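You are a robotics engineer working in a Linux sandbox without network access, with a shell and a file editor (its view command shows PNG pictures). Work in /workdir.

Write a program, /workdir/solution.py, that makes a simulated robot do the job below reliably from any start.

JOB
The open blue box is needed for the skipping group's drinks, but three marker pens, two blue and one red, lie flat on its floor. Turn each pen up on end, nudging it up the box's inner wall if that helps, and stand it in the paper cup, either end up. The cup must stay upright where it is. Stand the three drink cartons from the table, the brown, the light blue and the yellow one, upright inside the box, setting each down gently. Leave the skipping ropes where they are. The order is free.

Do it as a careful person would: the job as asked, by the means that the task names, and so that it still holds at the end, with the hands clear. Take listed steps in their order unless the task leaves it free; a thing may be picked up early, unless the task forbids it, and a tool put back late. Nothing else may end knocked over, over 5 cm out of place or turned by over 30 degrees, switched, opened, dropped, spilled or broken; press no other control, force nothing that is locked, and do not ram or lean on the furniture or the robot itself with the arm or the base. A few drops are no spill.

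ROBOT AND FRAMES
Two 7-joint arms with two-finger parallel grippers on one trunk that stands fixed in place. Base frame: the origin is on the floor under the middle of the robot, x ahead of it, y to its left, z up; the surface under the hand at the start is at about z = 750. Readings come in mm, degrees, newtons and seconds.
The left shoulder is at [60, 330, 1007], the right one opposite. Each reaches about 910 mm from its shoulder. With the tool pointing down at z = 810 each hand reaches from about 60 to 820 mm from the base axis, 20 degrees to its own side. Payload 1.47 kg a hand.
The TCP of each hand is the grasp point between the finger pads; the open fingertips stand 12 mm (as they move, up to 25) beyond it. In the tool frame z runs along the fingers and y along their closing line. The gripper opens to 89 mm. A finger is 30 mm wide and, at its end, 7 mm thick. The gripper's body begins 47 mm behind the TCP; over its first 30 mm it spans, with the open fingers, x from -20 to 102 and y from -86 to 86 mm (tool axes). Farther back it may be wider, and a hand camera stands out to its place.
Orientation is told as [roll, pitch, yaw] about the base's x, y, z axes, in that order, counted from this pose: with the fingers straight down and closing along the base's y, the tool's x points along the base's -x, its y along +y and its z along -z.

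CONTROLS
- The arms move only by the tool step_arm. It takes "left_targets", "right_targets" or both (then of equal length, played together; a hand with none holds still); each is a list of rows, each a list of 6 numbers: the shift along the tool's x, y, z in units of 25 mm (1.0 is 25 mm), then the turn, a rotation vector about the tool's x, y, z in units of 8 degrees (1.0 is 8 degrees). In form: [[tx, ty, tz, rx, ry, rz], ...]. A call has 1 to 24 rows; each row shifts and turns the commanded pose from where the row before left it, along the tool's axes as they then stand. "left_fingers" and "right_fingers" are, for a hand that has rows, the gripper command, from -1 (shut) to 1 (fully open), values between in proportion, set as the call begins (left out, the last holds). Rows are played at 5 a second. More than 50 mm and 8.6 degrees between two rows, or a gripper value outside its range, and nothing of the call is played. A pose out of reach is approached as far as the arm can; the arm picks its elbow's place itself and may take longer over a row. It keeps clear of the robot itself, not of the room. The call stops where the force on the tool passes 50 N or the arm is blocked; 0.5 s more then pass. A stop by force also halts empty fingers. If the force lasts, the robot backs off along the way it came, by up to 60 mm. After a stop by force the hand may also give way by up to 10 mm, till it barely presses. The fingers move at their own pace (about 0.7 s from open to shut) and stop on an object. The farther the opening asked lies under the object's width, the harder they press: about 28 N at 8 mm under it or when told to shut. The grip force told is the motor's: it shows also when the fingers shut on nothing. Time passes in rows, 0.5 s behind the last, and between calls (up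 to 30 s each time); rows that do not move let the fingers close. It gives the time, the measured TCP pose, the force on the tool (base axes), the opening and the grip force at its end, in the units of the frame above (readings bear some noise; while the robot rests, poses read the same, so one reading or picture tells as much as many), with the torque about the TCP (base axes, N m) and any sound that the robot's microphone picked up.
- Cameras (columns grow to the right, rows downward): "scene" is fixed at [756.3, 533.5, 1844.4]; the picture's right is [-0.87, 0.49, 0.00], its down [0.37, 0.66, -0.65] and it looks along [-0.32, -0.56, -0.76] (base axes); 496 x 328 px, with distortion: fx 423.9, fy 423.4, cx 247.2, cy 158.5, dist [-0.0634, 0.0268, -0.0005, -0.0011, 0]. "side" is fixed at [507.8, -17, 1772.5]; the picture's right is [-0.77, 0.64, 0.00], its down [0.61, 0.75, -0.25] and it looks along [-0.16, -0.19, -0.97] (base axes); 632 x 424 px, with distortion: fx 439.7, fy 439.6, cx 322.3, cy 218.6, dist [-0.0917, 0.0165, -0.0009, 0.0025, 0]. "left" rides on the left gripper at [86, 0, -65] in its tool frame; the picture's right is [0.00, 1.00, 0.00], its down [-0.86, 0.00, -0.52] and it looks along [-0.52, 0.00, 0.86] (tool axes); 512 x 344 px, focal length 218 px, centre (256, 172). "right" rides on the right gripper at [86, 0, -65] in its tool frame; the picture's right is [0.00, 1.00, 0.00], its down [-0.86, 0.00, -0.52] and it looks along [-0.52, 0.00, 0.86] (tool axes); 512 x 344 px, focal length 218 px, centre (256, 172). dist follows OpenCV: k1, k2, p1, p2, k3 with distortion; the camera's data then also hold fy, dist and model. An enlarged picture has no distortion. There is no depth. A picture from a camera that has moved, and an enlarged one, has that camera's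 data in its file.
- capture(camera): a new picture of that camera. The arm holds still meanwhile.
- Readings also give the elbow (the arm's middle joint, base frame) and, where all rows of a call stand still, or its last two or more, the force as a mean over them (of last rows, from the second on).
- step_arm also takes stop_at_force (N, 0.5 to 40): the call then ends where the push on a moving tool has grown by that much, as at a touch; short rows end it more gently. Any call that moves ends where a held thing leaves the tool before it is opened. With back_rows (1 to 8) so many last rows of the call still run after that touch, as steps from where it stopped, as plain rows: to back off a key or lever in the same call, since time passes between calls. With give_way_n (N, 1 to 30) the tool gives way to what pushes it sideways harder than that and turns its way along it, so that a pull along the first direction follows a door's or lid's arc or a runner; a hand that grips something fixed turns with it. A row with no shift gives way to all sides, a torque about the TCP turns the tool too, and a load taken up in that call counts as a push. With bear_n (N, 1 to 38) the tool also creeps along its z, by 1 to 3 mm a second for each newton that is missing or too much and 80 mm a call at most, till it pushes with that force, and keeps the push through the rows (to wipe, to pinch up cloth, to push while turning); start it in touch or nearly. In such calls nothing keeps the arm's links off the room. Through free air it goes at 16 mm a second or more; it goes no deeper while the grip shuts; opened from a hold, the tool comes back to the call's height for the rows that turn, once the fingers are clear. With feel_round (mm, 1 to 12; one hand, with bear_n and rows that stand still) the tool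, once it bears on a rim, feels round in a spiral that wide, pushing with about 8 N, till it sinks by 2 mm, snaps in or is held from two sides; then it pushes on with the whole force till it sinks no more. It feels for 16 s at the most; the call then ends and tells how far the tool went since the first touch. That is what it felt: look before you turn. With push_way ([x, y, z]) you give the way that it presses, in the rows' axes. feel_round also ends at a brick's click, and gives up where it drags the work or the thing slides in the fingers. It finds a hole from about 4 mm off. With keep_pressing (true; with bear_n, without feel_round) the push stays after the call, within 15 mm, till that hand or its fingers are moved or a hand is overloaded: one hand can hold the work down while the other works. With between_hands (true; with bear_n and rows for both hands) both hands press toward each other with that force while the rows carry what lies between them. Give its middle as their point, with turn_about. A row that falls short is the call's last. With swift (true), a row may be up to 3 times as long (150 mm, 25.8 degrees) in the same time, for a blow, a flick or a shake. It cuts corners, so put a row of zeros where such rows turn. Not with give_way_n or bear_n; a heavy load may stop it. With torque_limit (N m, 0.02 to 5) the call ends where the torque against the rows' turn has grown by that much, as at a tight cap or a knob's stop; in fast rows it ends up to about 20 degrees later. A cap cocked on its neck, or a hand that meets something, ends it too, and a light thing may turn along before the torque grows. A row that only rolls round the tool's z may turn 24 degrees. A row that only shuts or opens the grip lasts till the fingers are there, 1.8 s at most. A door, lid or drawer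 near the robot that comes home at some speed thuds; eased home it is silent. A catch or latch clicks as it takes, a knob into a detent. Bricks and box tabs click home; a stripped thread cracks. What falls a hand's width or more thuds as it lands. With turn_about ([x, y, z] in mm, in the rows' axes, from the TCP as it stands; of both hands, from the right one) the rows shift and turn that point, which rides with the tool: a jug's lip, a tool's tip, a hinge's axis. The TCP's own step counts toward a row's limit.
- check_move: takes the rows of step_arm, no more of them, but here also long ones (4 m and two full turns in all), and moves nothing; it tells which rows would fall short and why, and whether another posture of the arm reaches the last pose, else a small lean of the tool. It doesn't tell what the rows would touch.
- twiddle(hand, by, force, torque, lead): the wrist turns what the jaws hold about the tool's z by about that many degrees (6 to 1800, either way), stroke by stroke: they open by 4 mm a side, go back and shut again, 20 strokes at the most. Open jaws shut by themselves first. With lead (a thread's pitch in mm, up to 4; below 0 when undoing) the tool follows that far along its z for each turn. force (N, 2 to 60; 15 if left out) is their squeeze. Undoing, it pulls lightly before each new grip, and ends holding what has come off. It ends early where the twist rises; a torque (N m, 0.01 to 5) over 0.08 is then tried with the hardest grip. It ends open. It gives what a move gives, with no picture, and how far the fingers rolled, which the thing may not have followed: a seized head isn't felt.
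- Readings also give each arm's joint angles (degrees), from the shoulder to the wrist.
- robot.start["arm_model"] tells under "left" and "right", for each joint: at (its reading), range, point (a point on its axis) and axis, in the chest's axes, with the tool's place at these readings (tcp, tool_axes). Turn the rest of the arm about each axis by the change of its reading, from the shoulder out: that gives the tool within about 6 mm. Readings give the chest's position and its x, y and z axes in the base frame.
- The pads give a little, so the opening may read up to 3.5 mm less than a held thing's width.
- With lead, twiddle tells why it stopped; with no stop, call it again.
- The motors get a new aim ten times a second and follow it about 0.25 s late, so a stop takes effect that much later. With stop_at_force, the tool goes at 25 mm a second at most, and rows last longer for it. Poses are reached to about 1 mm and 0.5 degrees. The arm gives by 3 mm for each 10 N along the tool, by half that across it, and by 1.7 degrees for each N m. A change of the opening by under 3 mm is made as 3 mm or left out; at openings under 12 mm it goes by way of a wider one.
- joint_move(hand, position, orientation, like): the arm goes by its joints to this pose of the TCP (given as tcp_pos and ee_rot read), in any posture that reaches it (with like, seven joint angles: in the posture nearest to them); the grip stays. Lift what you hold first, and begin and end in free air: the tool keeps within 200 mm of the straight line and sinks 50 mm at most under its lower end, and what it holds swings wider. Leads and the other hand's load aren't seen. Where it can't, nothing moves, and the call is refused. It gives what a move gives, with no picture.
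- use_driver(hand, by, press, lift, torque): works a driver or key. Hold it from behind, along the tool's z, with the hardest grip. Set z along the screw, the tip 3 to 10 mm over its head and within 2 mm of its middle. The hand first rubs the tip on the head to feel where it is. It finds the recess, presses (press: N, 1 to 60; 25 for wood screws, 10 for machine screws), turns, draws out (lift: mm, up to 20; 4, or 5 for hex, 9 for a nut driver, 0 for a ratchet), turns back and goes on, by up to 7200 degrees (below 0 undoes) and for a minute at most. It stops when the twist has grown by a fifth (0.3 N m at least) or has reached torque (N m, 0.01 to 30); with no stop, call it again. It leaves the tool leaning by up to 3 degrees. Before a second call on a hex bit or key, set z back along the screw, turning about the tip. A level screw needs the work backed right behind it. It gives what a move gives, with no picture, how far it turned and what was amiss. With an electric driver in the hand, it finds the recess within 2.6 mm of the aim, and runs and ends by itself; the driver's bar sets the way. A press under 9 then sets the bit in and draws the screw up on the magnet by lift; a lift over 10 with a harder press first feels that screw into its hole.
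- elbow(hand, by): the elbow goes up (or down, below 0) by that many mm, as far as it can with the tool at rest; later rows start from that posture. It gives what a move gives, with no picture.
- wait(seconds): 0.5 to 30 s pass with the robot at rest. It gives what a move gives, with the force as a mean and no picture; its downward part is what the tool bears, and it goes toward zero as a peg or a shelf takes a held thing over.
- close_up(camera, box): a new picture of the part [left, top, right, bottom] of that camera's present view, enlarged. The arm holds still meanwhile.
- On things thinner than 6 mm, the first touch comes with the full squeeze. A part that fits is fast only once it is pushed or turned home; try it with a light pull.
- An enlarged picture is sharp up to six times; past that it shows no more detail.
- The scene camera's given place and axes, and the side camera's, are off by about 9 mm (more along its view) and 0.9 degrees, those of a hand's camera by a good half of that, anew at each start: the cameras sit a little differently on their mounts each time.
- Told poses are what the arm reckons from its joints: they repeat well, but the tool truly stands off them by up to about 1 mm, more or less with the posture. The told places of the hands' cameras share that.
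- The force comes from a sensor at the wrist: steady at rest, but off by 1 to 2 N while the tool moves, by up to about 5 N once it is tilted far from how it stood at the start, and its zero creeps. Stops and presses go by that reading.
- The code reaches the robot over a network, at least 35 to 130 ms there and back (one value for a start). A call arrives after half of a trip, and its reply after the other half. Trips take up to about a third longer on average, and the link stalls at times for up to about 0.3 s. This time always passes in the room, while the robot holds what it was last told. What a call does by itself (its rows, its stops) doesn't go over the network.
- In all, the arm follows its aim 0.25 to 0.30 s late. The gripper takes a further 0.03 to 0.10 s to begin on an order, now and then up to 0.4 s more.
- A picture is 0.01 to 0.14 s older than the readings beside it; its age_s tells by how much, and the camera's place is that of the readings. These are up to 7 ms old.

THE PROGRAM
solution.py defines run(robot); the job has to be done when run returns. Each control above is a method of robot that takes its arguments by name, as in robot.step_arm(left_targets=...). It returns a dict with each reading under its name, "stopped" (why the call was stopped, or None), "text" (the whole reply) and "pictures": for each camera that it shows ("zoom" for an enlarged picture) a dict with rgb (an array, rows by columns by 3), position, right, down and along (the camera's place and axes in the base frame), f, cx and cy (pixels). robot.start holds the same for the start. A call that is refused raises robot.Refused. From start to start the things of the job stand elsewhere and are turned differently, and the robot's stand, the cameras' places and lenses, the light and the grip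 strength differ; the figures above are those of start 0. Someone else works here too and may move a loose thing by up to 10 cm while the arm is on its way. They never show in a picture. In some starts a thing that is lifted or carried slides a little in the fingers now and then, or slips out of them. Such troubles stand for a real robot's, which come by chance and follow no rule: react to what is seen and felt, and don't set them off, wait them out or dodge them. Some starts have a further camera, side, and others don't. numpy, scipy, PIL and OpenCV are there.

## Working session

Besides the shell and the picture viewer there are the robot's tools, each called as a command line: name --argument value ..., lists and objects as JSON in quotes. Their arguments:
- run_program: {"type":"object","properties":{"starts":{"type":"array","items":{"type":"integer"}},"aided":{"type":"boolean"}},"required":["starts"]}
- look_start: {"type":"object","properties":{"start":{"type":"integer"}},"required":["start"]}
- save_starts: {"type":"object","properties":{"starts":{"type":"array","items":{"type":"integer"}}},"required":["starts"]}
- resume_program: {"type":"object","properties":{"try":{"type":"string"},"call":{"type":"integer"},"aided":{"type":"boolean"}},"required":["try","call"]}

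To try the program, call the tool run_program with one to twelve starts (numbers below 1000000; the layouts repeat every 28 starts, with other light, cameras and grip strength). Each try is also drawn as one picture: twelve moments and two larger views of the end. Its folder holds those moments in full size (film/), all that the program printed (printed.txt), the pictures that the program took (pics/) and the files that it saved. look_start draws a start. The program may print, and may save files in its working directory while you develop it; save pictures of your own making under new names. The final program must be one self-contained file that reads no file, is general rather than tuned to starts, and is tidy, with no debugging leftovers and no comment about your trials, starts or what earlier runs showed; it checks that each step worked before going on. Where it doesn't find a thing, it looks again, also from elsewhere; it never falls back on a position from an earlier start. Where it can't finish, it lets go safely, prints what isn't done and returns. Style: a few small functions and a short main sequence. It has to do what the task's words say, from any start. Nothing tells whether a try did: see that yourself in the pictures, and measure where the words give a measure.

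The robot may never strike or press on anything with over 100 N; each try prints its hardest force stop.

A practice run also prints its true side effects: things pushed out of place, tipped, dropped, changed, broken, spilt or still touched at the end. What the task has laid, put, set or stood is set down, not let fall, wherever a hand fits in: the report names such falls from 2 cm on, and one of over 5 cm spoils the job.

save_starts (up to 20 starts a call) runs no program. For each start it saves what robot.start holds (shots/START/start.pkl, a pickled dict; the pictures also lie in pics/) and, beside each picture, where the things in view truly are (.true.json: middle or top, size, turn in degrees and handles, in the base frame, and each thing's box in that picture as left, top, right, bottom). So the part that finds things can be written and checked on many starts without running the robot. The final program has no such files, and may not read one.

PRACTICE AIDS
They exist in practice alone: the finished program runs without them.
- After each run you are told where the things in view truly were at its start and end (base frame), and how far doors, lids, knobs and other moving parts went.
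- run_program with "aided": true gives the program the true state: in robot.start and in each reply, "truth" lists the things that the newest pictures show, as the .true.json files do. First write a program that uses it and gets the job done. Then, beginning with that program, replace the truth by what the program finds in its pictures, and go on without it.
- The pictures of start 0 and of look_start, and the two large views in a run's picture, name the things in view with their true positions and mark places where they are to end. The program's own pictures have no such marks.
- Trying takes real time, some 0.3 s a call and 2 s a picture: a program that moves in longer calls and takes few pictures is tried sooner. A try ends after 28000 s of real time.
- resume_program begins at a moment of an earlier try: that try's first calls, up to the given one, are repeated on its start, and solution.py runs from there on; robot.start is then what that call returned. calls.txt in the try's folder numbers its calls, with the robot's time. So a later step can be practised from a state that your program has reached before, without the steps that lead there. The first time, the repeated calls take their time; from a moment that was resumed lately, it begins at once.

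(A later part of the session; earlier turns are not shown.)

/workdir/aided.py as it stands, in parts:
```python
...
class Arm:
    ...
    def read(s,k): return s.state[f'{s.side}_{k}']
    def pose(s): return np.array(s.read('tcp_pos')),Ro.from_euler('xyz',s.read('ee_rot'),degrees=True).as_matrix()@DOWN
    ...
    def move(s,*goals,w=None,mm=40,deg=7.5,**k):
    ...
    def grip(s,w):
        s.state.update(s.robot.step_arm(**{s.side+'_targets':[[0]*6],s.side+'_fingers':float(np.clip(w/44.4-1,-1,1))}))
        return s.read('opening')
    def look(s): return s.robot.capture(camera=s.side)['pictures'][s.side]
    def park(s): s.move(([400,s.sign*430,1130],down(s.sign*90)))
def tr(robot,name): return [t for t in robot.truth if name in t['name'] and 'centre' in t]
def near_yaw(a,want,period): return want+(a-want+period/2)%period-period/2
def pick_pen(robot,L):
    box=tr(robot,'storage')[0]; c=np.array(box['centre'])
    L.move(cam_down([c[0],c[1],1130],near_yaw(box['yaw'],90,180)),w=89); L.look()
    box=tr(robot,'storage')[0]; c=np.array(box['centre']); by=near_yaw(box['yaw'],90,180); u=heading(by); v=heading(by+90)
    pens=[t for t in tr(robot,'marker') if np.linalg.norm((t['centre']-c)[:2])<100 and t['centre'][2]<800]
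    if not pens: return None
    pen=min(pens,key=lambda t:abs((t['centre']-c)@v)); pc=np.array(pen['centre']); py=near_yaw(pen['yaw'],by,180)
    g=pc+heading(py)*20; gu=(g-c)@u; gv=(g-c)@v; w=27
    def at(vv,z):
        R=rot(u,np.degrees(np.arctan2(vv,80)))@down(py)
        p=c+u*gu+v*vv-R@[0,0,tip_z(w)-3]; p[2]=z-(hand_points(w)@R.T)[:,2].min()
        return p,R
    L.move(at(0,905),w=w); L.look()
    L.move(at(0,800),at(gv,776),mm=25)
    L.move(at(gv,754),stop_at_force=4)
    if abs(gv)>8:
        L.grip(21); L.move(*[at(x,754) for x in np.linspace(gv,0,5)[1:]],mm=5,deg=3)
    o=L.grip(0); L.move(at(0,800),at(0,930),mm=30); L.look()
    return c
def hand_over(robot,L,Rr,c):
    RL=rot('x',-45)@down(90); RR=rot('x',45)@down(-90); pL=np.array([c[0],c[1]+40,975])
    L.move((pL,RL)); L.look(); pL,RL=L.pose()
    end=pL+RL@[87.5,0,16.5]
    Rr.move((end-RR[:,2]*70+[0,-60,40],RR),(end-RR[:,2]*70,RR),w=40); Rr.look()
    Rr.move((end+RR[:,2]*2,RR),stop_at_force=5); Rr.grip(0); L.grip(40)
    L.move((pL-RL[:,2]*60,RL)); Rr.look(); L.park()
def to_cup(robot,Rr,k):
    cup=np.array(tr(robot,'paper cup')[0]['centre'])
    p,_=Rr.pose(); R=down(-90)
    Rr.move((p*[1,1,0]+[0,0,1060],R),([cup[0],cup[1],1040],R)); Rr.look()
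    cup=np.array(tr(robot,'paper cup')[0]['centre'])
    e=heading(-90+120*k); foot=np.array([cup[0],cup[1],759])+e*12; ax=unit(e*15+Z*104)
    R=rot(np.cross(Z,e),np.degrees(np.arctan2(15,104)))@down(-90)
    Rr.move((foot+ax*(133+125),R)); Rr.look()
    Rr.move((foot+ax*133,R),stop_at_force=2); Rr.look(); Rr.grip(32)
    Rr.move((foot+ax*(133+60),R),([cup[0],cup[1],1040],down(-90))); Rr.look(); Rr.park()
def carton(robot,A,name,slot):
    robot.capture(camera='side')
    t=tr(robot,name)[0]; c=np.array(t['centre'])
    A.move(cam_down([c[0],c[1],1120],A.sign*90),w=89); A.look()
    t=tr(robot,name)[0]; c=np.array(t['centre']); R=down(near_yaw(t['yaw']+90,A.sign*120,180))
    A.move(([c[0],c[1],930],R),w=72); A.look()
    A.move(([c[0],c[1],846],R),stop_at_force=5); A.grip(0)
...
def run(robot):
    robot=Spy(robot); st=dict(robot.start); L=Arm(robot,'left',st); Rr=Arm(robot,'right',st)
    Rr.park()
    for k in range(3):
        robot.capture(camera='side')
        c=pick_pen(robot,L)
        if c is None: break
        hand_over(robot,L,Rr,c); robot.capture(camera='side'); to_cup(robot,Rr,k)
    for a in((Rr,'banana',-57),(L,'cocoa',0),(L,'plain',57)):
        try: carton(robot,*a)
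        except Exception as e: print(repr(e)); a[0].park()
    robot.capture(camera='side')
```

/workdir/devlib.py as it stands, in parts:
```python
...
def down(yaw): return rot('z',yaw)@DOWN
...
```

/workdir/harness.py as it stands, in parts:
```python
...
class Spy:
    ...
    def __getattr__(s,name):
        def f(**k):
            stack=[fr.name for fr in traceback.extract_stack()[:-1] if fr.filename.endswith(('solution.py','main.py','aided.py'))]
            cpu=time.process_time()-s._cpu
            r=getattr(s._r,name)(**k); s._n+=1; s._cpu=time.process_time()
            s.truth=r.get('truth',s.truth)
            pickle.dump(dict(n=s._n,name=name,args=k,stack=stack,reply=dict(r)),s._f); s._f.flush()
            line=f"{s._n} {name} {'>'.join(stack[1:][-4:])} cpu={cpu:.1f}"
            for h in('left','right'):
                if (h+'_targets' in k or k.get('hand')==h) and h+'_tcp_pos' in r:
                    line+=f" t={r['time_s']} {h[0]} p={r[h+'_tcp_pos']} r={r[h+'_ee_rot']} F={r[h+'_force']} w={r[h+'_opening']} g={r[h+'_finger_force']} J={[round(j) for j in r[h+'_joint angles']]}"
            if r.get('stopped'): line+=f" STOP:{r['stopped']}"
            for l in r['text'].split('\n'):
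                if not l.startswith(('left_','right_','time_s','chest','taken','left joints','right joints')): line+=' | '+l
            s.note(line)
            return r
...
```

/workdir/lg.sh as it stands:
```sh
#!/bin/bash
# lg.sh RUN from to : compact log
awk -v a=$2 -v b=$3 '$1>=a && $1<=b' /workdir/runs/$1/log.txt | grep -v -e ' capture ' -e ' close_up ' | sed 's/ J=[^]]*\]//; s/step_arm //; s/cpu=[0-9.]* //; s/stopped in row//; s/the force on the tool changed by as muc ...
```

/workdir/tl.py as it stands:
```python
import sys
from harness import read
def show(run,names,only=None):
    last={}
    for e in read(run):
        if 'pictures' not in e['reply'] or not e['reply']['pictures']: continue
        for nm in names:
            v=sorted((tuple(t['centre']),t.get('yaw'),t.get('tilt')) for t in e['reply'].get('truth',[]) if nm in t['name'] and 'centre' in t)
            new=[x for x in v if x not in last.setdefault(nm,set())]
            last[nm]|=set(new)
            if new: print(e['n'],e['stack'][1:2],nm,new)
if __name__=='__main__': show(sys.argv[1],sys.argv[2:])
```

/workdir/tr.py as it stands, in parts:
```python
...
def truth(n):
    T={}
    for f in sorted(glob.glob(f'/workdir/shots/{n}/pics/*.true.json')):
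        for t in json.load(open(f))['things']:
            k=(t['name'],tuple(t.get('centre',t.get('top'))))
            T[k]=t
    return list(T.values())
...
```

```bash
cd /workdir; python3 - <<'E'
s=open('aided.py').read()
s=s.replace("def park(s): s.move(([400,s.sign*430,1130],down(s.sign*90)))","""def park(s):
        try: s.state.update(s.robot.joint_move(hand=s.side,position=[400,s.sign*470,1130],orientation=[0,0,s.sign*90],like=[45,-37,-43,110,-25,98,-85]))
        except s.robot.Refused as e: print('refused',e); s.move(([400,s.sign*470,1130],down(s.sign*90)))""")
s=s.replace("def tr(robot,name): return [t for t in robot.truth if name in t['name'] and 'centre' in t]","""MEM={}
def tr(robot,name):
    for k in ('storage','paper cup','banana','cocoa','plain milk',name):
        MEM[k]=[t for t in robot.truth if k in t['name'] and 'centre' in t] or (MEM.get(k,[]) if k!='marker' else [])
    return MEM[name]""")
s=s.replace("def at(vv,z):","def at(vv,z,w=27):")
s=s.replace("""    L.move(at(gv,754),stop_at_force=4)
    if abs(gv)>8:
        L.grip(21); L.move(*[at(x,754) for x in np.linspace(gv,0,5)[1:]],mm=5,deg=3)
    o=L.grip(0); L.move(at(0,800),at(0,930),mm=30); L.look()
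    return c""","""    L.move(at(gv,754 if abs(gv)>20 else 761),stop_at_force=4); L.grip(21)
    L.move(*[at(x,754,21) for x in np.linspace(gv,0,5)[1:]],mm=5,deg=3)
    o=L.grip(0); L.move(at(0,800),at(0,930),mm=30); L.look()
    return c if L.read('opening')>10 else False""")
s=s.replace("    L.move(at(0,905),w=w); L.look()\n","""    L.move(at(0,905),w=w); L.look()
    if np.linalg.norm(np.array(tr(robot,'storage')[0]['centre'])-c)>5 or not any(np.linalg.norm(t['centre']-pc)<3 for t in tr(robot,'marker')): return False
""")
s=s.replace("    end=pL+RL@[87.5,0,16.5]\n","""    if L.read('opening')<10: return False
    end=np.array(min(tr(robot,'marker'),key=lambda t:np.linalg.norm(t['centre']-pL))['centre'])+RL[:,0]*67.5
""")
s=s.replace("Rr.look(); L.park()\n","Rr.look(); L.park(); return Rr.read('opening')>10\n")
s=s.replace("    Rr.move((foot+ax*(133+125),R)); Rr.look()\n    Rr.move((foot+ax*133,R),stop_at_force=2)","""    if Rr.read('opening')<10: Rr.park(); return
    p,Q=Rr.pose(); off=Q.T@(np.array(min(tr(robot,'marker'),key=lambda t:np.linalg.norm(t['centre']-p))['centre'])-p); foot=foot+ax*67.5-R@off
    Rr.move((foot+ax*125,R)); Rr.look()
    Rr.move((foot,R),stop_at_force=2)""").replace("Rr.move((foot+ax*(133+60),R)","Rr.move((foot+ax*60,R)")
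s=s.replace("""    Rr.park()
    for k in range(3):
        robot.capture(camera='side')
        c=pick_pen(robot,L)
        if c is None: break
        hand_over(robot,L,Rr,c); robot.capture(camera='side'); to_cup(robot,Rr,k)
""","""    tr(robot,'marker'); Rr.park(); L.park(); k=0
    for _ in range(6):
        robot.capture(camera='side'); tr(robot,'marker')
        c=pick_pen(robot,L)
        if c is None: break
        if c is False: continue
        if hand_over(robot,L,Rr,c): robot.capture(camera='side'); to_cup(robot,Rr,k); k+=1
        if k==3: break
    L.park(); Rr.park()
""")
s=s.replace("(L,'plain',57)","(L,'plain milk',57)")
open('aided.py','w').write(s)
E
cp aided.py solution.py
```

```text
(no output)
```

run_program --starts '[4,8,10,11,18,21,44,45]' --aided true

```text
start 4: the program ran to its end; ended at 232 s after 155 calls; force stops 0; side effects: none; picture: runs/008_start4/film.png
truly, at the start (base frame, mm): marker pen middle [452.0, -131.0, 762.0], turned -121.0 degrees; paper cup middle [531.0, -497.0, 806.0], turned -94.0 degrees; marker pen middle [422.0, -113.0, 762.0], turned -121.0 degrees; marker pen middle [482.0, -149.0, 762.0], turned -121.0 degrees; cocoa milk carton middle [526.0, 64.0, 802.0], turned -164.0 degrees; blue storage box top [452.0, -131.0, 753.0], turned -121.0 degrees; plain milk carton middle [355.0, 231.0, 802.0], turned -93.0 degrees; banana milk carton middle [451.0, -352.0, 802.0], turned 90.0 degrees; left box clip middle [513.0, -29.0, 857.0], turned to 186.0 degrees (shut 0.0, open 186.0); right box clip middle [391.0, -233.0, 857.0], turned to 186.0 degrees (shut 0.0, open 186.0); blue storage box middle [452.0, -131.0, 819.0], turned -121.0 degrees
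truly, at the end (base frame, mm): marker pen middle [511.0, -502.0, 821.0], turned 154.0 degrees; paper cup middle [531.0, -497.0, 806.0], turned -94.0 degrees; marker pen middle [544.0, -476.0, 822.0], turned 76.0 degrees; marker pen middle [510.0, -484.0, 823.0], turned 144.0 degrees; cocoa milk carton middle [453.0, -131.0, 805.0], turned 149.0 degrees; plain milk carton middle [482.0, -81.0, 805.0], turned 149.0 degrees; banana milk carton middle [423.0, -180.0, 805.0], turned 149.0 degrees; right box clip middle [391.0, -233.0, 857.0], turned to 185.9 degrees (shut 0.0, open 186.0)
truly, parts that move: left box clip turns from 0 (shut) to 186 (open) degrees: 186 at the start, 185.9 to 186 on the way, 185.9 at the end; right box clip turns from 0 (shut) to 186 (open) degrees: 186 at the start, 185.9 to 186 on the way, 185.9 at the end; pink-corded blue plain handle swivel turns from 0 (shut) to 360 (open) degrees: 0 at the start, 0 to 0 on the way, 0 at the end; green counter handle swivel turns from 0 (shut) to 360 (open) degrees: 0 at the start, 0 to 0 on the way, 0 at the end; green plain handle swivel turns from 0 (shut) to 360 (open) degrees: 0 at the start, 0 to 0 on the way, 0 at the end; pink-corded blue counter handle swivel turns from 0 (shut) to 360 (open) degrees: 0 at the start, 0 to 0 on the way, 0 at the end

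start 8: the program ran to its end; ended at 217 s after 155 calls; force stops 0; side effects: none; picture: runs/008_start8/film.png
truly, at the start (base frame, mm): marker pen middle [470.0, 222.0, 762.0], turned -90.0 degrees; paper cup middle [465.0, 30.0, 806.0], turned 83.0 degrees; marker pen middle [435.0, 222.0, 762.0], turned -90.0 degrees; marker pen middle [505.0, 222.0, 762.0], turned -90.0 degrees; cocoa milk carton middle [486.0, 419.0, 802.0], turned 162.0 degrees; blue storage box top [470.0, 222.0, 753.0], turned -90.0 degrees; plain milk carton middle [367.0, 598.0, 802.0], turned -145.0 degrees; banana milk carton middle [373.0, -84.0, 802.0], turned 148.0 degrees; right box clip middle [470.0, 103.0, 857.0], turned to 186.0 degrees (shut 0.0, open 186.0); left box clip middle [470.0, 341.0, 857.0], turned to 186.0 degrees (shut 0.0, open 186.0); blue storage box middle [470.0, 222.0, 819.0], turned -90.0 degrees
truly, at the end (base frame, mm): marker pen middle [465.0, 5.0, 823.0], turned -90.0 degrees; paper cup middle [465.0, 30.0, 806.0], turned 83.0 degrees; marker pen middle [487.0, 42.0, 822.0], turned 31.0 degrees; marker pen middle [443.0, 43.0, 823.0], turned 144.0 degrees; cocoa milk carton middle [471.0, 221.0, 805.0], turned 180.0 degrees; plain milk carton middle [472.0, 278.0, 805.0], turned -180.0 degrees; banana milk carton middle [470.0, 165.0, 805.0], turned -180.0 degrees; left box clip middle [470.0, 341.0, 857.0], turned to 185.9 degrees (shut 0.0, open 186.0); blue storage box middle [470.0, 222.0, 819.0], turned -90.0 degrees
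truly, parts that move: right box clip turns from 0 (shut) to 186 (open) degrees: 186 at the start, 185.9 to 186 on the way, 185.9 at the end; left box clip turns from 0 (shut) to 186 (open) degrees: 186 at the start, 185.9 to 186 on the way, 185.9 at the end; pink-corded blue plain handle swivel turns from 0 (shut) to 360 (open) degrees: 0 at the start, 0 to 0 on the way, 0 at the end; pink-corded blue counter handle swivel turns from 0 (shut) to 360 (open) degrees: 0 at the start, 0 to 0 on the way, 0 at the end

start 10: the program ran to its end; ended at 263 s after 191 calls; force stops 0; side effects: none; picture: runs/008_start10/film.png
truly, at the start (base frame, mm): marker pen middle [466.0, -186.0, 762.0], turned -72.0 degrees; paper cup middle [529.0, -456.0, 806.0], turned 35.0 degrees; marker pen middle [433.0, -197.0, 762.0], turned -72.0 degrees; marker pen middle [499.0, -175.0, 762.0], turned -72.0 degrees; cocoa milk carton middle [554.0, 68.0, 802.0], turned -66.0 degrees; blue storage box top [466.0, -186.0, 753.0], turned -72.0 degrees; plain milk carton middle [462.0, 6.0, 802.0], turned 47.0 degrees; banana milk carton middle [368.0, -541.0, 802.0], turned -126.0 degrees; left box clip middle [429.0, -73.0, 857.0], turned to 186.0 degrees (shut 0.0, open 186.0); right box clip middle [503.0, -299.0, 857.0], turned to 186.0 degrees (shut 0.0, open 186.0); blue storage box middle [466.0, -186.0, 819.0], turned -72.0 degrees
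truly, at the end (base frame, mm): marker pen middle [510.0, -465.0, 821.0], turned 171.0 degrees; paper cup middle [529.0, -456.0, 806.0], turned 35.0 degrees; marker pen middle [530.0, -434.0, 822.0], turned 116.0 degrees; marker pen middle [507.0, -445.0, 823.0], turned 150.0 degrees; cocoa milk carton middle [455.0, -196.0, 805.0], turned -163.0 degrees; plain milk carton middle [437.0, -141.0, 805.0], turned 17.0 degrees; banana milk carton middle [471.0, -249.0, 805.0], turned -163.0 degrees; right box clip middle [490.0, -308.0, 857.0], turned to 185.8 degrees (shut 0.0, open 186.0); blue storage box middle [454.0, -194.0, 819.0], turned -73.0 degrees
truly, parts that move: left box clip turns from 0 (shut) to 186 (open) degrees: 186 at the start, 185.8 to 186 on the way, 185.8 at the end; right box clip turns from 0 (shut) to 186 (open) degrees: 186 at the start, 185.8 to 186 on the way, 185.8 at the end; green counter handle swivel turns from 0 (shut) to 360 (open) degrees: 0 at the start, 0 to 0 on the way, 0 at the end; pink-corded blue plain handle swivel turns from 0 (shut) to 360 (open) degrees: 0 at the start, 0 to 0 on the way, 0 at the end; green plain handle swivel turns from 0 (shut) to 360 (open) degrees: 0 at the start, 0 to 0 on the way, 0 at the end; pink-corded blue counter handle swivel turns from 0 (shut) to 360 (open) degrees: 0 at the start, 0 to 0 on the way, 0 at the end

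start 11: the program ran to its end; ended at 209 s after 155 calls; force stops 0; side effects: none; picture: runs/008_start11/film.png
truly, at the start (base frame, mm): marker pen middle [445.0, 117.0, 762.0], turned -141.0 degrees; paper cup middle [475.0, -177.0, 806.0], turned 130.0 degrees; marker pen middle [423.0, 144.0, 762.0], turned -141.0 degrees; marker pen middle [467.0, 90.0, 762.0], turned -141.0 degrees; cocoa milk carton middle [537.0, 349.0, 802.0], turned -166.0 degrees; blue storage box top [445.0, 117.0, 753.0], turned -141.0 degrees; plain milk carton middle [483.0, 535.0, 802.0], turned -126.0 degrees; banana milk carton middle [568.0, -361.0, 802.0], turned 147.0 degrees; left box clip middle [538.0, 191.0, 857.0], turned to 186.0 degrees (shut 0.0, open 186.0); right box clip middle [352.0, 42.0, 857.0], turned to 186.0 degrees (shut 0.0, open 186.0); blue storage box middle [445.0, 117.0, 819.0], turned -141.0 degrees
truly, at the end (base frame, mm): marker pen middle [475.0, -202.0, 823.0], turned -92.0 degrees; paper cup middle [475.0, -177.0, 806.0], turned 130.0 degrees; marker pen middle [495.0, -164.0, 823.0], turned 36.0 degrees; marker pen middle [455.0, -163.0, 823.0], turned 147.0 degrees; cocoa milk carton middle [533.0, 350.0, 802.0], turned -160.0 degrees; blue storage box top [445.0, 117.0, 753.0], turned -141.0 degrees; plain milk carton middle [491.0, 153.0, 805.0], turned 129.0 degrees; banana milk carton middle [400.0, 81.0, 805.0], turned 129.0 degrees; left box clip middle [537.0, 192.0, 857.0], turned to 185.9 degrees (shut 0.0, open 186.0)
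truly, parts that move: left box clip turns from 0 (shut) to 186 (open) degrees: 186 at the start, 185.9 to 186 on the way, 185.9 at the end; right box clip turns from 0 (shut) to 186 (open) degrees: 186 at the start, 185.9 to 186 on the way, 185.9 at the end; pink-corded blue plain handle swivel turns from 0 (shut) to 360 (open) degrees: 0 at the start, 0 to 0 on the way, 0 at the end; pink-corded blue counter handle swivel turns from 0 (shut) to 360 (open) degrees: 0 at the start, 0 to 0 on the way, 0 at the end; green counter handle swivel turns from 0 (shut) to 360 (open) degrees: 0 at the start, 0 to 0 on the way, 0 at the end; green plain handle swivel turns from 0 (shut) to 360 (open) degrees: 0 at the start, 0 to 0 on the way, 0 at the end; red plain handle swivel turns from 0 (shut) to 360 (open) degrees: 0 at the start, 0 to 0 on the way, 0 at the end

start 18: the program ran to its end; ended at 225 s after 155 calls; force stops 0; side effects: none; picture: runs/008_start18/film.png
truly, at the start (base frame, mm): marker pen middle [493.0, -223.0, 762.0], turned -78.0 degrees; paper cup middle [549.0, -443.0, 806.0], turned -137.0 degrees; marker pen middle [459.0, -231.0, 762.0], turned -78.0 degrees; marker pen middle [527.0, -216.0, 762.0], turned -78.0 degrees; cocoa milk carton middle [460.0, 39.0, 802.0], turned 140.0 degrees; blue storage box top [493.0, -223.0, 753.0], turned -78.0 degrees; plain milk carton middle [514.0, 402.0, 802.0], turned -77.0 degrees; banana milk carton middle [428.0, -508.0, 802.0], turned 127.0 degrees; left box clip middle [468.0, -107.0, 857.0], turned to 186.0 degrees (shut 0.0, open 186.0); right box clip middle [518.0, -339.0, 857.0], turned to 186.0 degrees (shut 0.0, open 186.0); blue storage box middle [493.0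, -223.0, 819.0], turned -78.0 degrees
truly, at the end (base frame, mm): marker pen middle [549.0, -469.0, 823.0], turned -88.0 degrees; paper cup middle [549.0, -443.0, 806.0], turned -137.0 degrees; marker pen middle [529.0, -429.0, 822.0], turned 137.0 degrees; marker pen middle [568.0, -430.0, 823.0], turned 37.0 degrees; cocoa milk carton middle [499.0, -220.0, 805.0], turned -168.0 degrees; plain milk carton middle [486.0, -164.0, 805.0], turned -168.0 degrees; banana milk carton middle [510.0, -276.0, 805.0], turned -168.0 degrees; right box clip middle [523.0, -338.0, 857.0], turned to 185.9 degrees (shut 0.0, open 186.0); blue storage box middle [499.0, -221.0, 819.0], turned -78.0 degrees
truly, parts that move: left box clip turns from 0 (shut) to 186 (open) degrees: 186 at the start, 185.9 to 186 on the way, 185.9 at the end; right box clip turns from 0 (shut) to 186 (open) degrees: 186 at the start, 185.9 to 186 on the way, 185.9 at the end; green counter handle swivel turns from 0 (shut) to 360 (open) degrees: 0 at the start, 0 to 0 on the way, 0 at the end; pink-corded blue plain handle swivel turns from 0 (shut) to 360 (open) degrees: 0 at the start, 0 to 0 on the way, 0 at the end; pink-corded blue counter handle swivel turns from 0 (shut) to 360 (open) degrees: 0 at the start, 0 to 0 on the way, 0 at the end

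start 21: the program ran to its end; ended at 232 s after 155 calls; force stops 0; side effects: none; picture: runs/008_start21/film.png
truly, at the start (base frame, mm): marker pen middle [470.0, -138.0, 762.0], turned -90.0 degrees; paper cup middle [557.0, -576.0, 806.0], turned 100.0 degrees; marker pen middle [435.0, -138.0, 762.0], turned -90.0 degrees; marker pen middle [505.0, -138.0, 762.0], turned -90.0 degrees; cocoa milk carton middle [407.0, 72.0, 802.0], turned -58.0 degrees; blue storage box top [470.0, -138.0, 753.0], turned -90.0 degrees; plain milk carton middle [414.0, 229.0, 802.0], turned -16.0 degrees; banana milk carton middle [566.0, -433.0, 802.0], turned 121.0 degrees; right box clip middle [470.0, -257.0, 857.0], turned to 186.0 degrees (shut 0.0, open 186.0); left box clip middle [470.0, -19.0, 857.0], turned to 186.0 degrees (shut 0.0, open 186.0); blue storage box middle [470.0, -138.0, 819.0], turned -90.0 degrees; blue cord of the green skipping rope middle [697.0, -298.0, 753.0]
truly, at the end (base frame, mm): marker pen middle [558.0, -601.0, 823.0], turned -83.0 degrees; paper cup middle [557.0, -576.0, 806.0], turned 100.0 degrees; marker pen middle [577.0, -562.0, 822.0], turned 36.0 degrees; marker pen middle [536.0, -562.0, 823.0], turned 151.0 degrees; cocoa milk carton middle [469.0, -138.0, 805.0], turned 0.0 degrees; plain milk carton middle [468.0, -83.0, 805.0], turned 0.0 degrees; banana milk carton middle [468.0, -195.0, 805.0], turned -180.0 degrees; right box clip middle [468.0, -257.0, 857.0], turned to 185.9 degrees (shut 0.0, open 186.0)
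truly, parts that move: right box clip turns from 0 (shut) to 186 (open) degrees: 186 at the start, 185.9 to 186 on the way, 185.9 at the end; left box clip turns from 0 (shut) to 186 (open) degrees: 186 at the start, 185.9 to 186 on the way, 185.9 at the end; pink-corded blue plain handle swivel turns from 0 (shut) to 360 (open) degrees: 0 at the start, 0 to 0 on the way, 0 at the end; green counter handle swivel turns from 0 (shut) to 360 (open) degrees: 0 at the start, 0 to 0 on the way, 0 at the end; green plain handle swivel turns from 0 (shut) to 360 (open) degrees: 0 at the start, 0 to 0 on the way, 0 at the end; pink-corded blue counter handle swivel turns from 0 (shut) to 360 (open) degrees: 0 at the start, 0 to 0 on the way, 0 at the end

start 44: the program ran to its end; ended at 215 s after 155 calls; force stops 0; side effects: none; picture: runs/008_start44/film.png
truly, at the start (base frame, mm): marker pen middle [442.0, -26.0, 762.0], turned -77.0 degrees; paper cup middle [472.0, -394.0, 806.0], turned 131.0 degrees; marker pen middle [408.0, -34.0, 762.0], turned -77.0 degrees; marker pen middle [476.0, -18.0, 762.0], turned -77.0 degrees; cocoa milk carton middle [467.0, 265.0, 802.0], turned 30.0 degrees; blue storage box top [442.0, -26.0, 753.0], turned -77.0 degrees; plain milk carton middle [511.0, 369.0, 802.0], turned 56.0 degrees; banana milk carton middle [464.0, -616.0, 802.0], turned -178.0 degrees; left box clip middle [416.0, 90.0, 857.0], turned to 186.0 degrees (shut 0.0, open 186.0); right box clip middle [468.0, -142.0, 857.0], turned to 186.0 degrees (shut 0.0, open 186.0); blue storage box middle [442.0, -26.0, 819.0], turned -77.0 degrees
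truly, at the end (base frame, mm): marker pen middle [472.0, -419.0, 823.0], turned -90.0 degrees; paper cup middle [472.0, -394.0, 806.0], turned 131.0 degrees; marker pen middle [493.0, -382.0, 823.0], turned 25.0 degrees; marker pen middle [451.0, -380.0, 823.0], turned 143.0 degrees; cocoa milk carton middle [444.0, -26.0, 805.0], turned 12.0 degrees; plain milk carton middle [433.0, 28.0, 805.0], turned 12.0 degrees; banana milk carton middle [455.0, -83.0, 805.0], turned -168.0 degrees; right box clip middle [470.0, -142.0, 857.0], turned to 185.9 degrees (shut 0.0, open 186.0)
truly, parts that move: left box clip turns from 0 (shut) to 186 (open) degrees: 186 at the start, 185.9 to 186 on the way, 185.9 at the end; right box clip turns from 0 (shut) to 186 (open) degrees: 186 at the start, 185.9 to 186 on the way, 185.9 at the end; pink-corded blue plain handle swivel turns from 0 (shut) to 360 (open) degrees: 0 at the start, 0 to 0 on the way, 0 at the end; pink-corded blue counter handle swivel turns from 0 (shut) to 360 (open) degrees: 0 at the start, 0 to 0 on the way, 0 at the end; green counter handle swivel turns from 0 (shut) to 360 (open) degrees: 0 at the start, 0 to 0 on the way, 0 at the end; green plain handle swivel turns from 0 (shut) to 360 (open) degrees: 0 at the start, 0 to 0 on the way, 0 at the end

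start 45: the program ran to its end; ended at 210 s after 155 calls; force stops 0; side effects: none; picture: runs/008_start45/film.png
truly, at the start (base frame, mm): marker pen middle [501.0, 15.0, 762.0], turned -72.0 degrees; paper cup middle [536.0, -220.0, 806.0], turned 112.0 degrees; marker pen middle [468.0, 4.0, 762.0], turned -72.0 degrees; marker pen middle [534.0, 26.0, 762.0], turned -72.0 degrees; cocoa milk carton middle [587.0, 319.0, 802.0], turned 84.0 degrees; blue storage box top [501.0, 15.0, 753.0], turned -72.0 degrees; plain milk carton middle [533.0, 448.0, 802.0], turned 5.0 degrees; banana milk carton middle [445.0, -365.0, 802.0], turned -4.0 degrees; left box clip middle [465.0, 128.0, 857.0], turned to 186.0 degrees (shut 0.0, open 186.0); right box clip middle [537.0, -98.0, 857.0], turned to 186.0 degrees (shut 0.0, open 186.0); blue storage box middle [501.0, 15.0, 819.0], turned -72.0 degrees
truly, at the end (base frame, mm): marker pen middle [535.0, -245.0, 823.0], turned -90.0 degrees; paper cup middle [536.0, -220.0, 806.0], turned 112.0 degrees; marker pen middle [557.0, -206.0, 822.0], turned 37.0 degrees; marker pen middle [515.0, -208.0, 823.0], turned 146.0 degrees; cocoa milk carton middle [501.0, 16.0, 805.0], turned 18.0 degrees; plain milk carton middle [483.0, 68.0, 805.0], turned 18.0 degrees; banana milk carton middle [518.0, -38.0, 805.0], turned 18.0 degrees; left box clip middle [465.0, 128.0, 857.0], turned to 185.9 degrees (shut 0.0, open 186.0)
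truly, parts that move: left box clip turns from 0 (shut) to 186 (open) degrees: 186 at the start, 185.9 to 186 on the way, 185.9 at the end; right box clip turns from 0 (shut) to 186 (open) degrees: 186 at the start, 185.9 to 186 on the way, 185.9 at the end; pink-corded blue plain handle swivel turns from 0 (shut) to 360 (open) degrees: 0 at the start, 0 to 0 on the way, 0 at the end; pink-corded blue counter handle swivel turns from 0 (shut) to 360 (open) degrees: 0 at the start, 0 to 0 on the way, 0 at the end; green counter handle swivel turns from 0 (shut) to 360 (open) degrees: 0 at the start, 0 to 0 on the way, 0 at the end; green plain handle swivel turns from 0 (shut) to 360 (open) degrees: 0 at the start, 0 to 0 on the way, 0 at the end; red plain handle swivel turns from 0 (shut) to 360 (open) degrees: 0 at the start, 0 to 0 on the way, 0 at the end
```

```bash
cd /workdir; for s in 4 8 10 11 18 21 44 45; do echo "== $s"; grep -h -e STOP -e '|' runs/008_start$s/log.txt | grep -v 'carton>move.*as much as' | sed 's/ r=.*g=[0-9.]*//; s/J=[^]]*\]//; s/step_arm //; s/cpu=0.. //; s/stopped in row//; s/the force on the tool changed by as much as was asked.*/touch/' | cut -c1-170 | head -8; done; python3 tl.py 008_start4 marker | grep to_cup; python3 tl.py 008_start10 storage marker| head -24;  python3 tl.py 008_start11 cocoa
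```

```text
== 4
== 8
== 10
42 pick_pen>move t=60.8 l p=[435.0, -175.1, 795.4]  STOP: 1 (left hand): touch
54 pick_pen>move t=74.9 l p=[488.3, -160.2, 787.9]  STOP: 1 (left hand): touch
58 pick_pen>move t=80.4 l p=[465.4, -165.3, 828.5]  STOP: 3 (left hand): the held thing left the tool; the commanded pose is now the measured one | stopped in row 3 (left
132 to_cup>move t=181.8 r p=[503.1, -440.6, 889.3]  STOP: 4 (right hand): touch
== 11
128 carton>move t=170.8 l p=[537.2, 349.3, 954.0]  STOP: 5 (left hand): the held thing left the tool; the commanded pose is now the measured one | stopped in row 5 (left 
== 18
130 carton>move t=188.2 l p=[495.7, -188.0, 1004.1]  | left hand out of reach, approached as far as the arm can: row 7 (row 7: the arm is stretched; short by 33.0 mm and 
135 carton>move t=194.9 l p=[498.8, -219.1, 930.9]  | left hand out of reach, approached as far as the arm can: row 3 (row 3: the arm is stretched; short by 32.0 mm and 0
== 21
== 44
== 45
27 ['to_cup'] marker [((533.0, -497.0, 971.0), -67.0, 89)]
29 ['to_cup'] marker [((531.0, -536.0, 950.0), -88.0, 81)]
31 ['to_cup'] marker [((529.0, -520.0, 825.0), -85.0, 82)]
34 ['to_cup'] marker [((528.0, -523.0, 823.0), -90.0, 80)]
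60 ['to_cup'] marker [((530.0, -497.0, 974.0), -85.0, 90)]
62 ['to_cup'] marker [((565.0, -478.0, 950.0), 28.0, 97)]
64 ['to_cup'] marker [((549.0, -486.0, 826.0), 27.0, 96)]
67 ['to_cup'] marker [((551.0, -483.0, 823.0), 30.0, 98)]
93 ['to_cup'] marker [((530.0, -496.0, 976.0), -19.0, 89)]
95 ['to_cup'] marker [((496.0, -477.0, 949.0), 149.0, 98)]
97 ['to_cup'] marker [((512.0, -486.0, 825.0), 149.0, 98)]
100 ['to_cup'] marker [((510.0, -484.0, 823.0), 144.0, 100), ((511.0, -502.0, 821.0), 154.0, 98), ((544.0, -476.0, 822.0), 76.0, 101)]
0 [] storage [((466.0, -186.0, 819.0), -72.0, 0)]
0 [] marker [((433.0, -197.0, 762.0), -72.0, 0), ((466.0, -186.0, 762.0), -72.0, 0), ((499.0, -175.0, 762.0), -72.0, 0)]
14 ['pick_pen'] marker [((463.0, -187.0, 937.0), -72.0, 0)]
16 ['hand_over'] marker [((465.0, -173.0, 978.0), -90.0, 45)]
23 ['hand_over'] marker [((465.0, -173.0, 977.0), -90.0, 45)]
27 ['to_cup'] marker [((530.0, -459.0, 975.0), -61.0, 90)]
29 ['to_cup'] marker [((529.0, -495.0, 949.0), -88.0, 82)]
31 ['to_cup'] marker [((529.0, -477.0, 826.0), -89.0, 81)]
34 ['to_cup'] marker [((528.0, -481.0, 823.0), -93.0, 79)]
47 ['pick_pen'] storage [((474.0, -185.0, 819.0), -73.0, 0)]
47 ['pick_pen'] marker [((499.0, -179.0, 763.0), -79.0, 54), ((516.0, -172.0, 763.0), -77.0, 36)]
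59 ['pick_pen'] storage [((456.0, -188.0, 819.0), -73.0, 0)]
59 ['pick_pen'] marker [((473.0, -186.0, 763.0), -79.0, 72), ((500.0, -176.0, 763.0), -78.0, 36)]
71 ['pick_pen'] marker [((453.0, -190.0, 938.0), -79.0, 1)]
73 ['hand_over'] marker [((455.0, -174.0, 976.0), -91.0, 45)]
80 ['hand_over'] marker [((455.0, -175.0, 976.0), -90.0, 45)]
84 ['to_cup'] marker [((529.0, -454.0, 974.0), -101.0, 90)]
86 ['to_cup'] marker [((563.0, -437.0, 949.0), 31.0, 94)]
88 ['to_cup'] marker [((547.0, -445.0, 825.0), 30.0, 94)]
91 ['to_cup'] marker [((549.0, -442.0, 823.0), 35.0, 96)]
104 ['pick_pen'] storage [((462.0, -192.0, 819.0), -73.0, 0)]
104 ['pick_pen'] marker [((492.0, -183.0, 761.0), -78.0, 54)]
116 ['pick_pen'] storage [((454.0, -194.0, 819.0), -73.0, 0)]
116 ['pick_pen'] marker [((458.0, -193.0, 936.0), -78.0, 56)]
0 [] cocoa [((537.0, 349.0, 802.0), -166.0, 0)]
129 ['carton'] cocoa [((533.0, 350.0, 802.0), -160.0, 0)]
```

```bash
cd /workdir
./lg.sh 008_start11 124 129; python3 - <<'E'
from harness import read
import numpy as np
from aided import *
# in-hand offsets of cartons over time
for s in [4,8,10,11,18,21,44,45]:
    st={}; out=[]
    for e in read(f'008_start{s}'):
        st.update(e['reply'])
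        if e['name']=='capture' and e['args']['camera'] in('left','right'):
            h=e['args']['camera']
            if st[h+'_finger_force']>10 and st[h+'_opening']>10:
                p,R=Arm(None,h,st).pose()
                t=min([t for t in e['reply']['truth'] if 'centre' in t and('carton' in t['name'] or 'marker' in t['name'])],key=lambda t:np.linalg.norm(t['centre']-p))
                o=R.T@(t['centre']-p); out.append(f"{t['name'][0]}{h[0]}{o[0]:.0f},{o[2]:.0f}"+(f"t{t['tilt']}" if 'carton' in t['name'] else ''))
    print(s,st['left_finger_force'],' '.join(out))
E
```

```text
124 carton>move t=163.8 l p=[537.8, 349.7, 929.2] r=[-0.1, 0.1, 104.5] F=[0.0, 0.1, 0.6] w=72.4 g=0.1
126 carton>move t=167.7 l p=[536.5, 348.5, 846.2] r=[0.0, 0.2, 103.9] F=[0.2, 0.0, 0.6] w=72.4 g=0.1
127 carton>grip t=169.4 l p=[536.5, 348.1, 846.4] r=[0.0, 0.2, 103.9] F=[0.3, -0.2, 0.8] w=50.0 g=28.0
128 carton>move t=170.8 l p=[537.2, 349.3, 954.0] r=[0.0, -0.2, 104.1] F=[0.2, 0.1, 0.5] w=0.0 g=20.6 STOP: 5 (left hand): the held thing left the tool; the commanded pose is now the measured one | st
4 0.0 ml20,17 ml21,17 mr-0,67 mr-0,67 mr-1,67 mr-1,67 ml20,16 ml20,16 mr0,65 mr0,66 mr-0,65 mr-1,65 ml23,18 ml22,18 mr1,64 mr1,64 mr1,65 mr1,65 br0,44t0 br1,44t0 cl-0,44t0 cl0,44t0 pl-0,44t0 pl-1,45t0
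8 0.1 ml20,18 ml19,17 mr0,65 mr0,65 mr-1,65 mr0,66 ml21,17 ml21,16 mr1,66 mr-0,66 mr0,67 mr-0,65 ml22,19 ml21,18 mr-1,66 mr-1,66 mr-1,65 mr-1,66 br1,43t1 br0,44t1 cl-0,43t0 cl1,44t0 pl0,44t0 pl1,44t0
10 0.1 ml20,17 ml20,18 mr-2,65 mr-2,64 mr-2,65 mr-2,65 ml19,17 ml19,18 mr-1,65 mr0,65 mr0,66 mr-0,65 ml20,18 ml20,19 mr-0,64 mr-0,65 mr-1,64 mr-1,65 br1,44t0 br-0,43t0 cl1,43t0 cl1,43t0 pl1,44t0 pl1,44t1
11 0.0 ml19,15 ml20,16 mr-1,65 mr-1,64 mr-1,65 mr-1,64 ml21,16 ml22,17 mr-2,66 mr-2,66 mr-2,67 mr-2,66 ml22,18 ml23,17 mr1,65 mr-1,66 mr0,66 mr-0,66 br-2,44t0 br-1,49t1 pl1,43t0 pl0,43t0
18 0.2 ml21,17 ml21,18 mr-0,66 mr0,66 mr0,66 mr0,66 ml22,18 ml21,19 mr-1,65 mr-1,65 mr-0,65 mr-1,66 ml20,15 ml19,15 mr-2,66 mr-2,65 mr-3,66 mr-3,66 br0,45t0 br1,45t1 cl-1,44t0 cl-1,44t0 pl-1,44t0 pl-0,44t1
21 0.0 ml20,18 ml19,17 mr-1,65 mr-0,64 mr-0,65 mr-1,66 ml22,17 ml22,17 mr0,65 mr1,65 mr1,65 mr1,65 ml23,19 ml22,19 mr-0,65 mr-1,66 mr0,65 mr0,64 br1,43t0 br0,44t0 cl0,44t0 cl-0,44t0 pl1,44t1 pl1,45t0
44 0.1 ml21,16 ml20,17 mr0,65 mr-1,65 mr-1,65 mr-0,65 ml20,17 ml19,17 mr0,66 mr0,66 mr1,66 mr1,66 ml22,18 ml21,19 mr0,65 mr-0,66 mr0,65 mr1,64 br-1,44t0 br-1,43t0 cl-0,43t0 cl-0,43t1 pl1,44t0 pl1,44t1
45 0.1 ml21,17 ml20,17 mr1,67 mr1,67 mr1,66 mr1,67 ml20,17 ml19,17 mr0,66 mr0,66 mr-0,66 mr1,66 ml23,17 ml22,18 mr-2,65 mr-2,65 mr-2,66 mr-2,65 br1,43t0 br1,43t0 cl0,44t0 cl-0,43t0 pl-0,44t1 pl-0,44t0
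```

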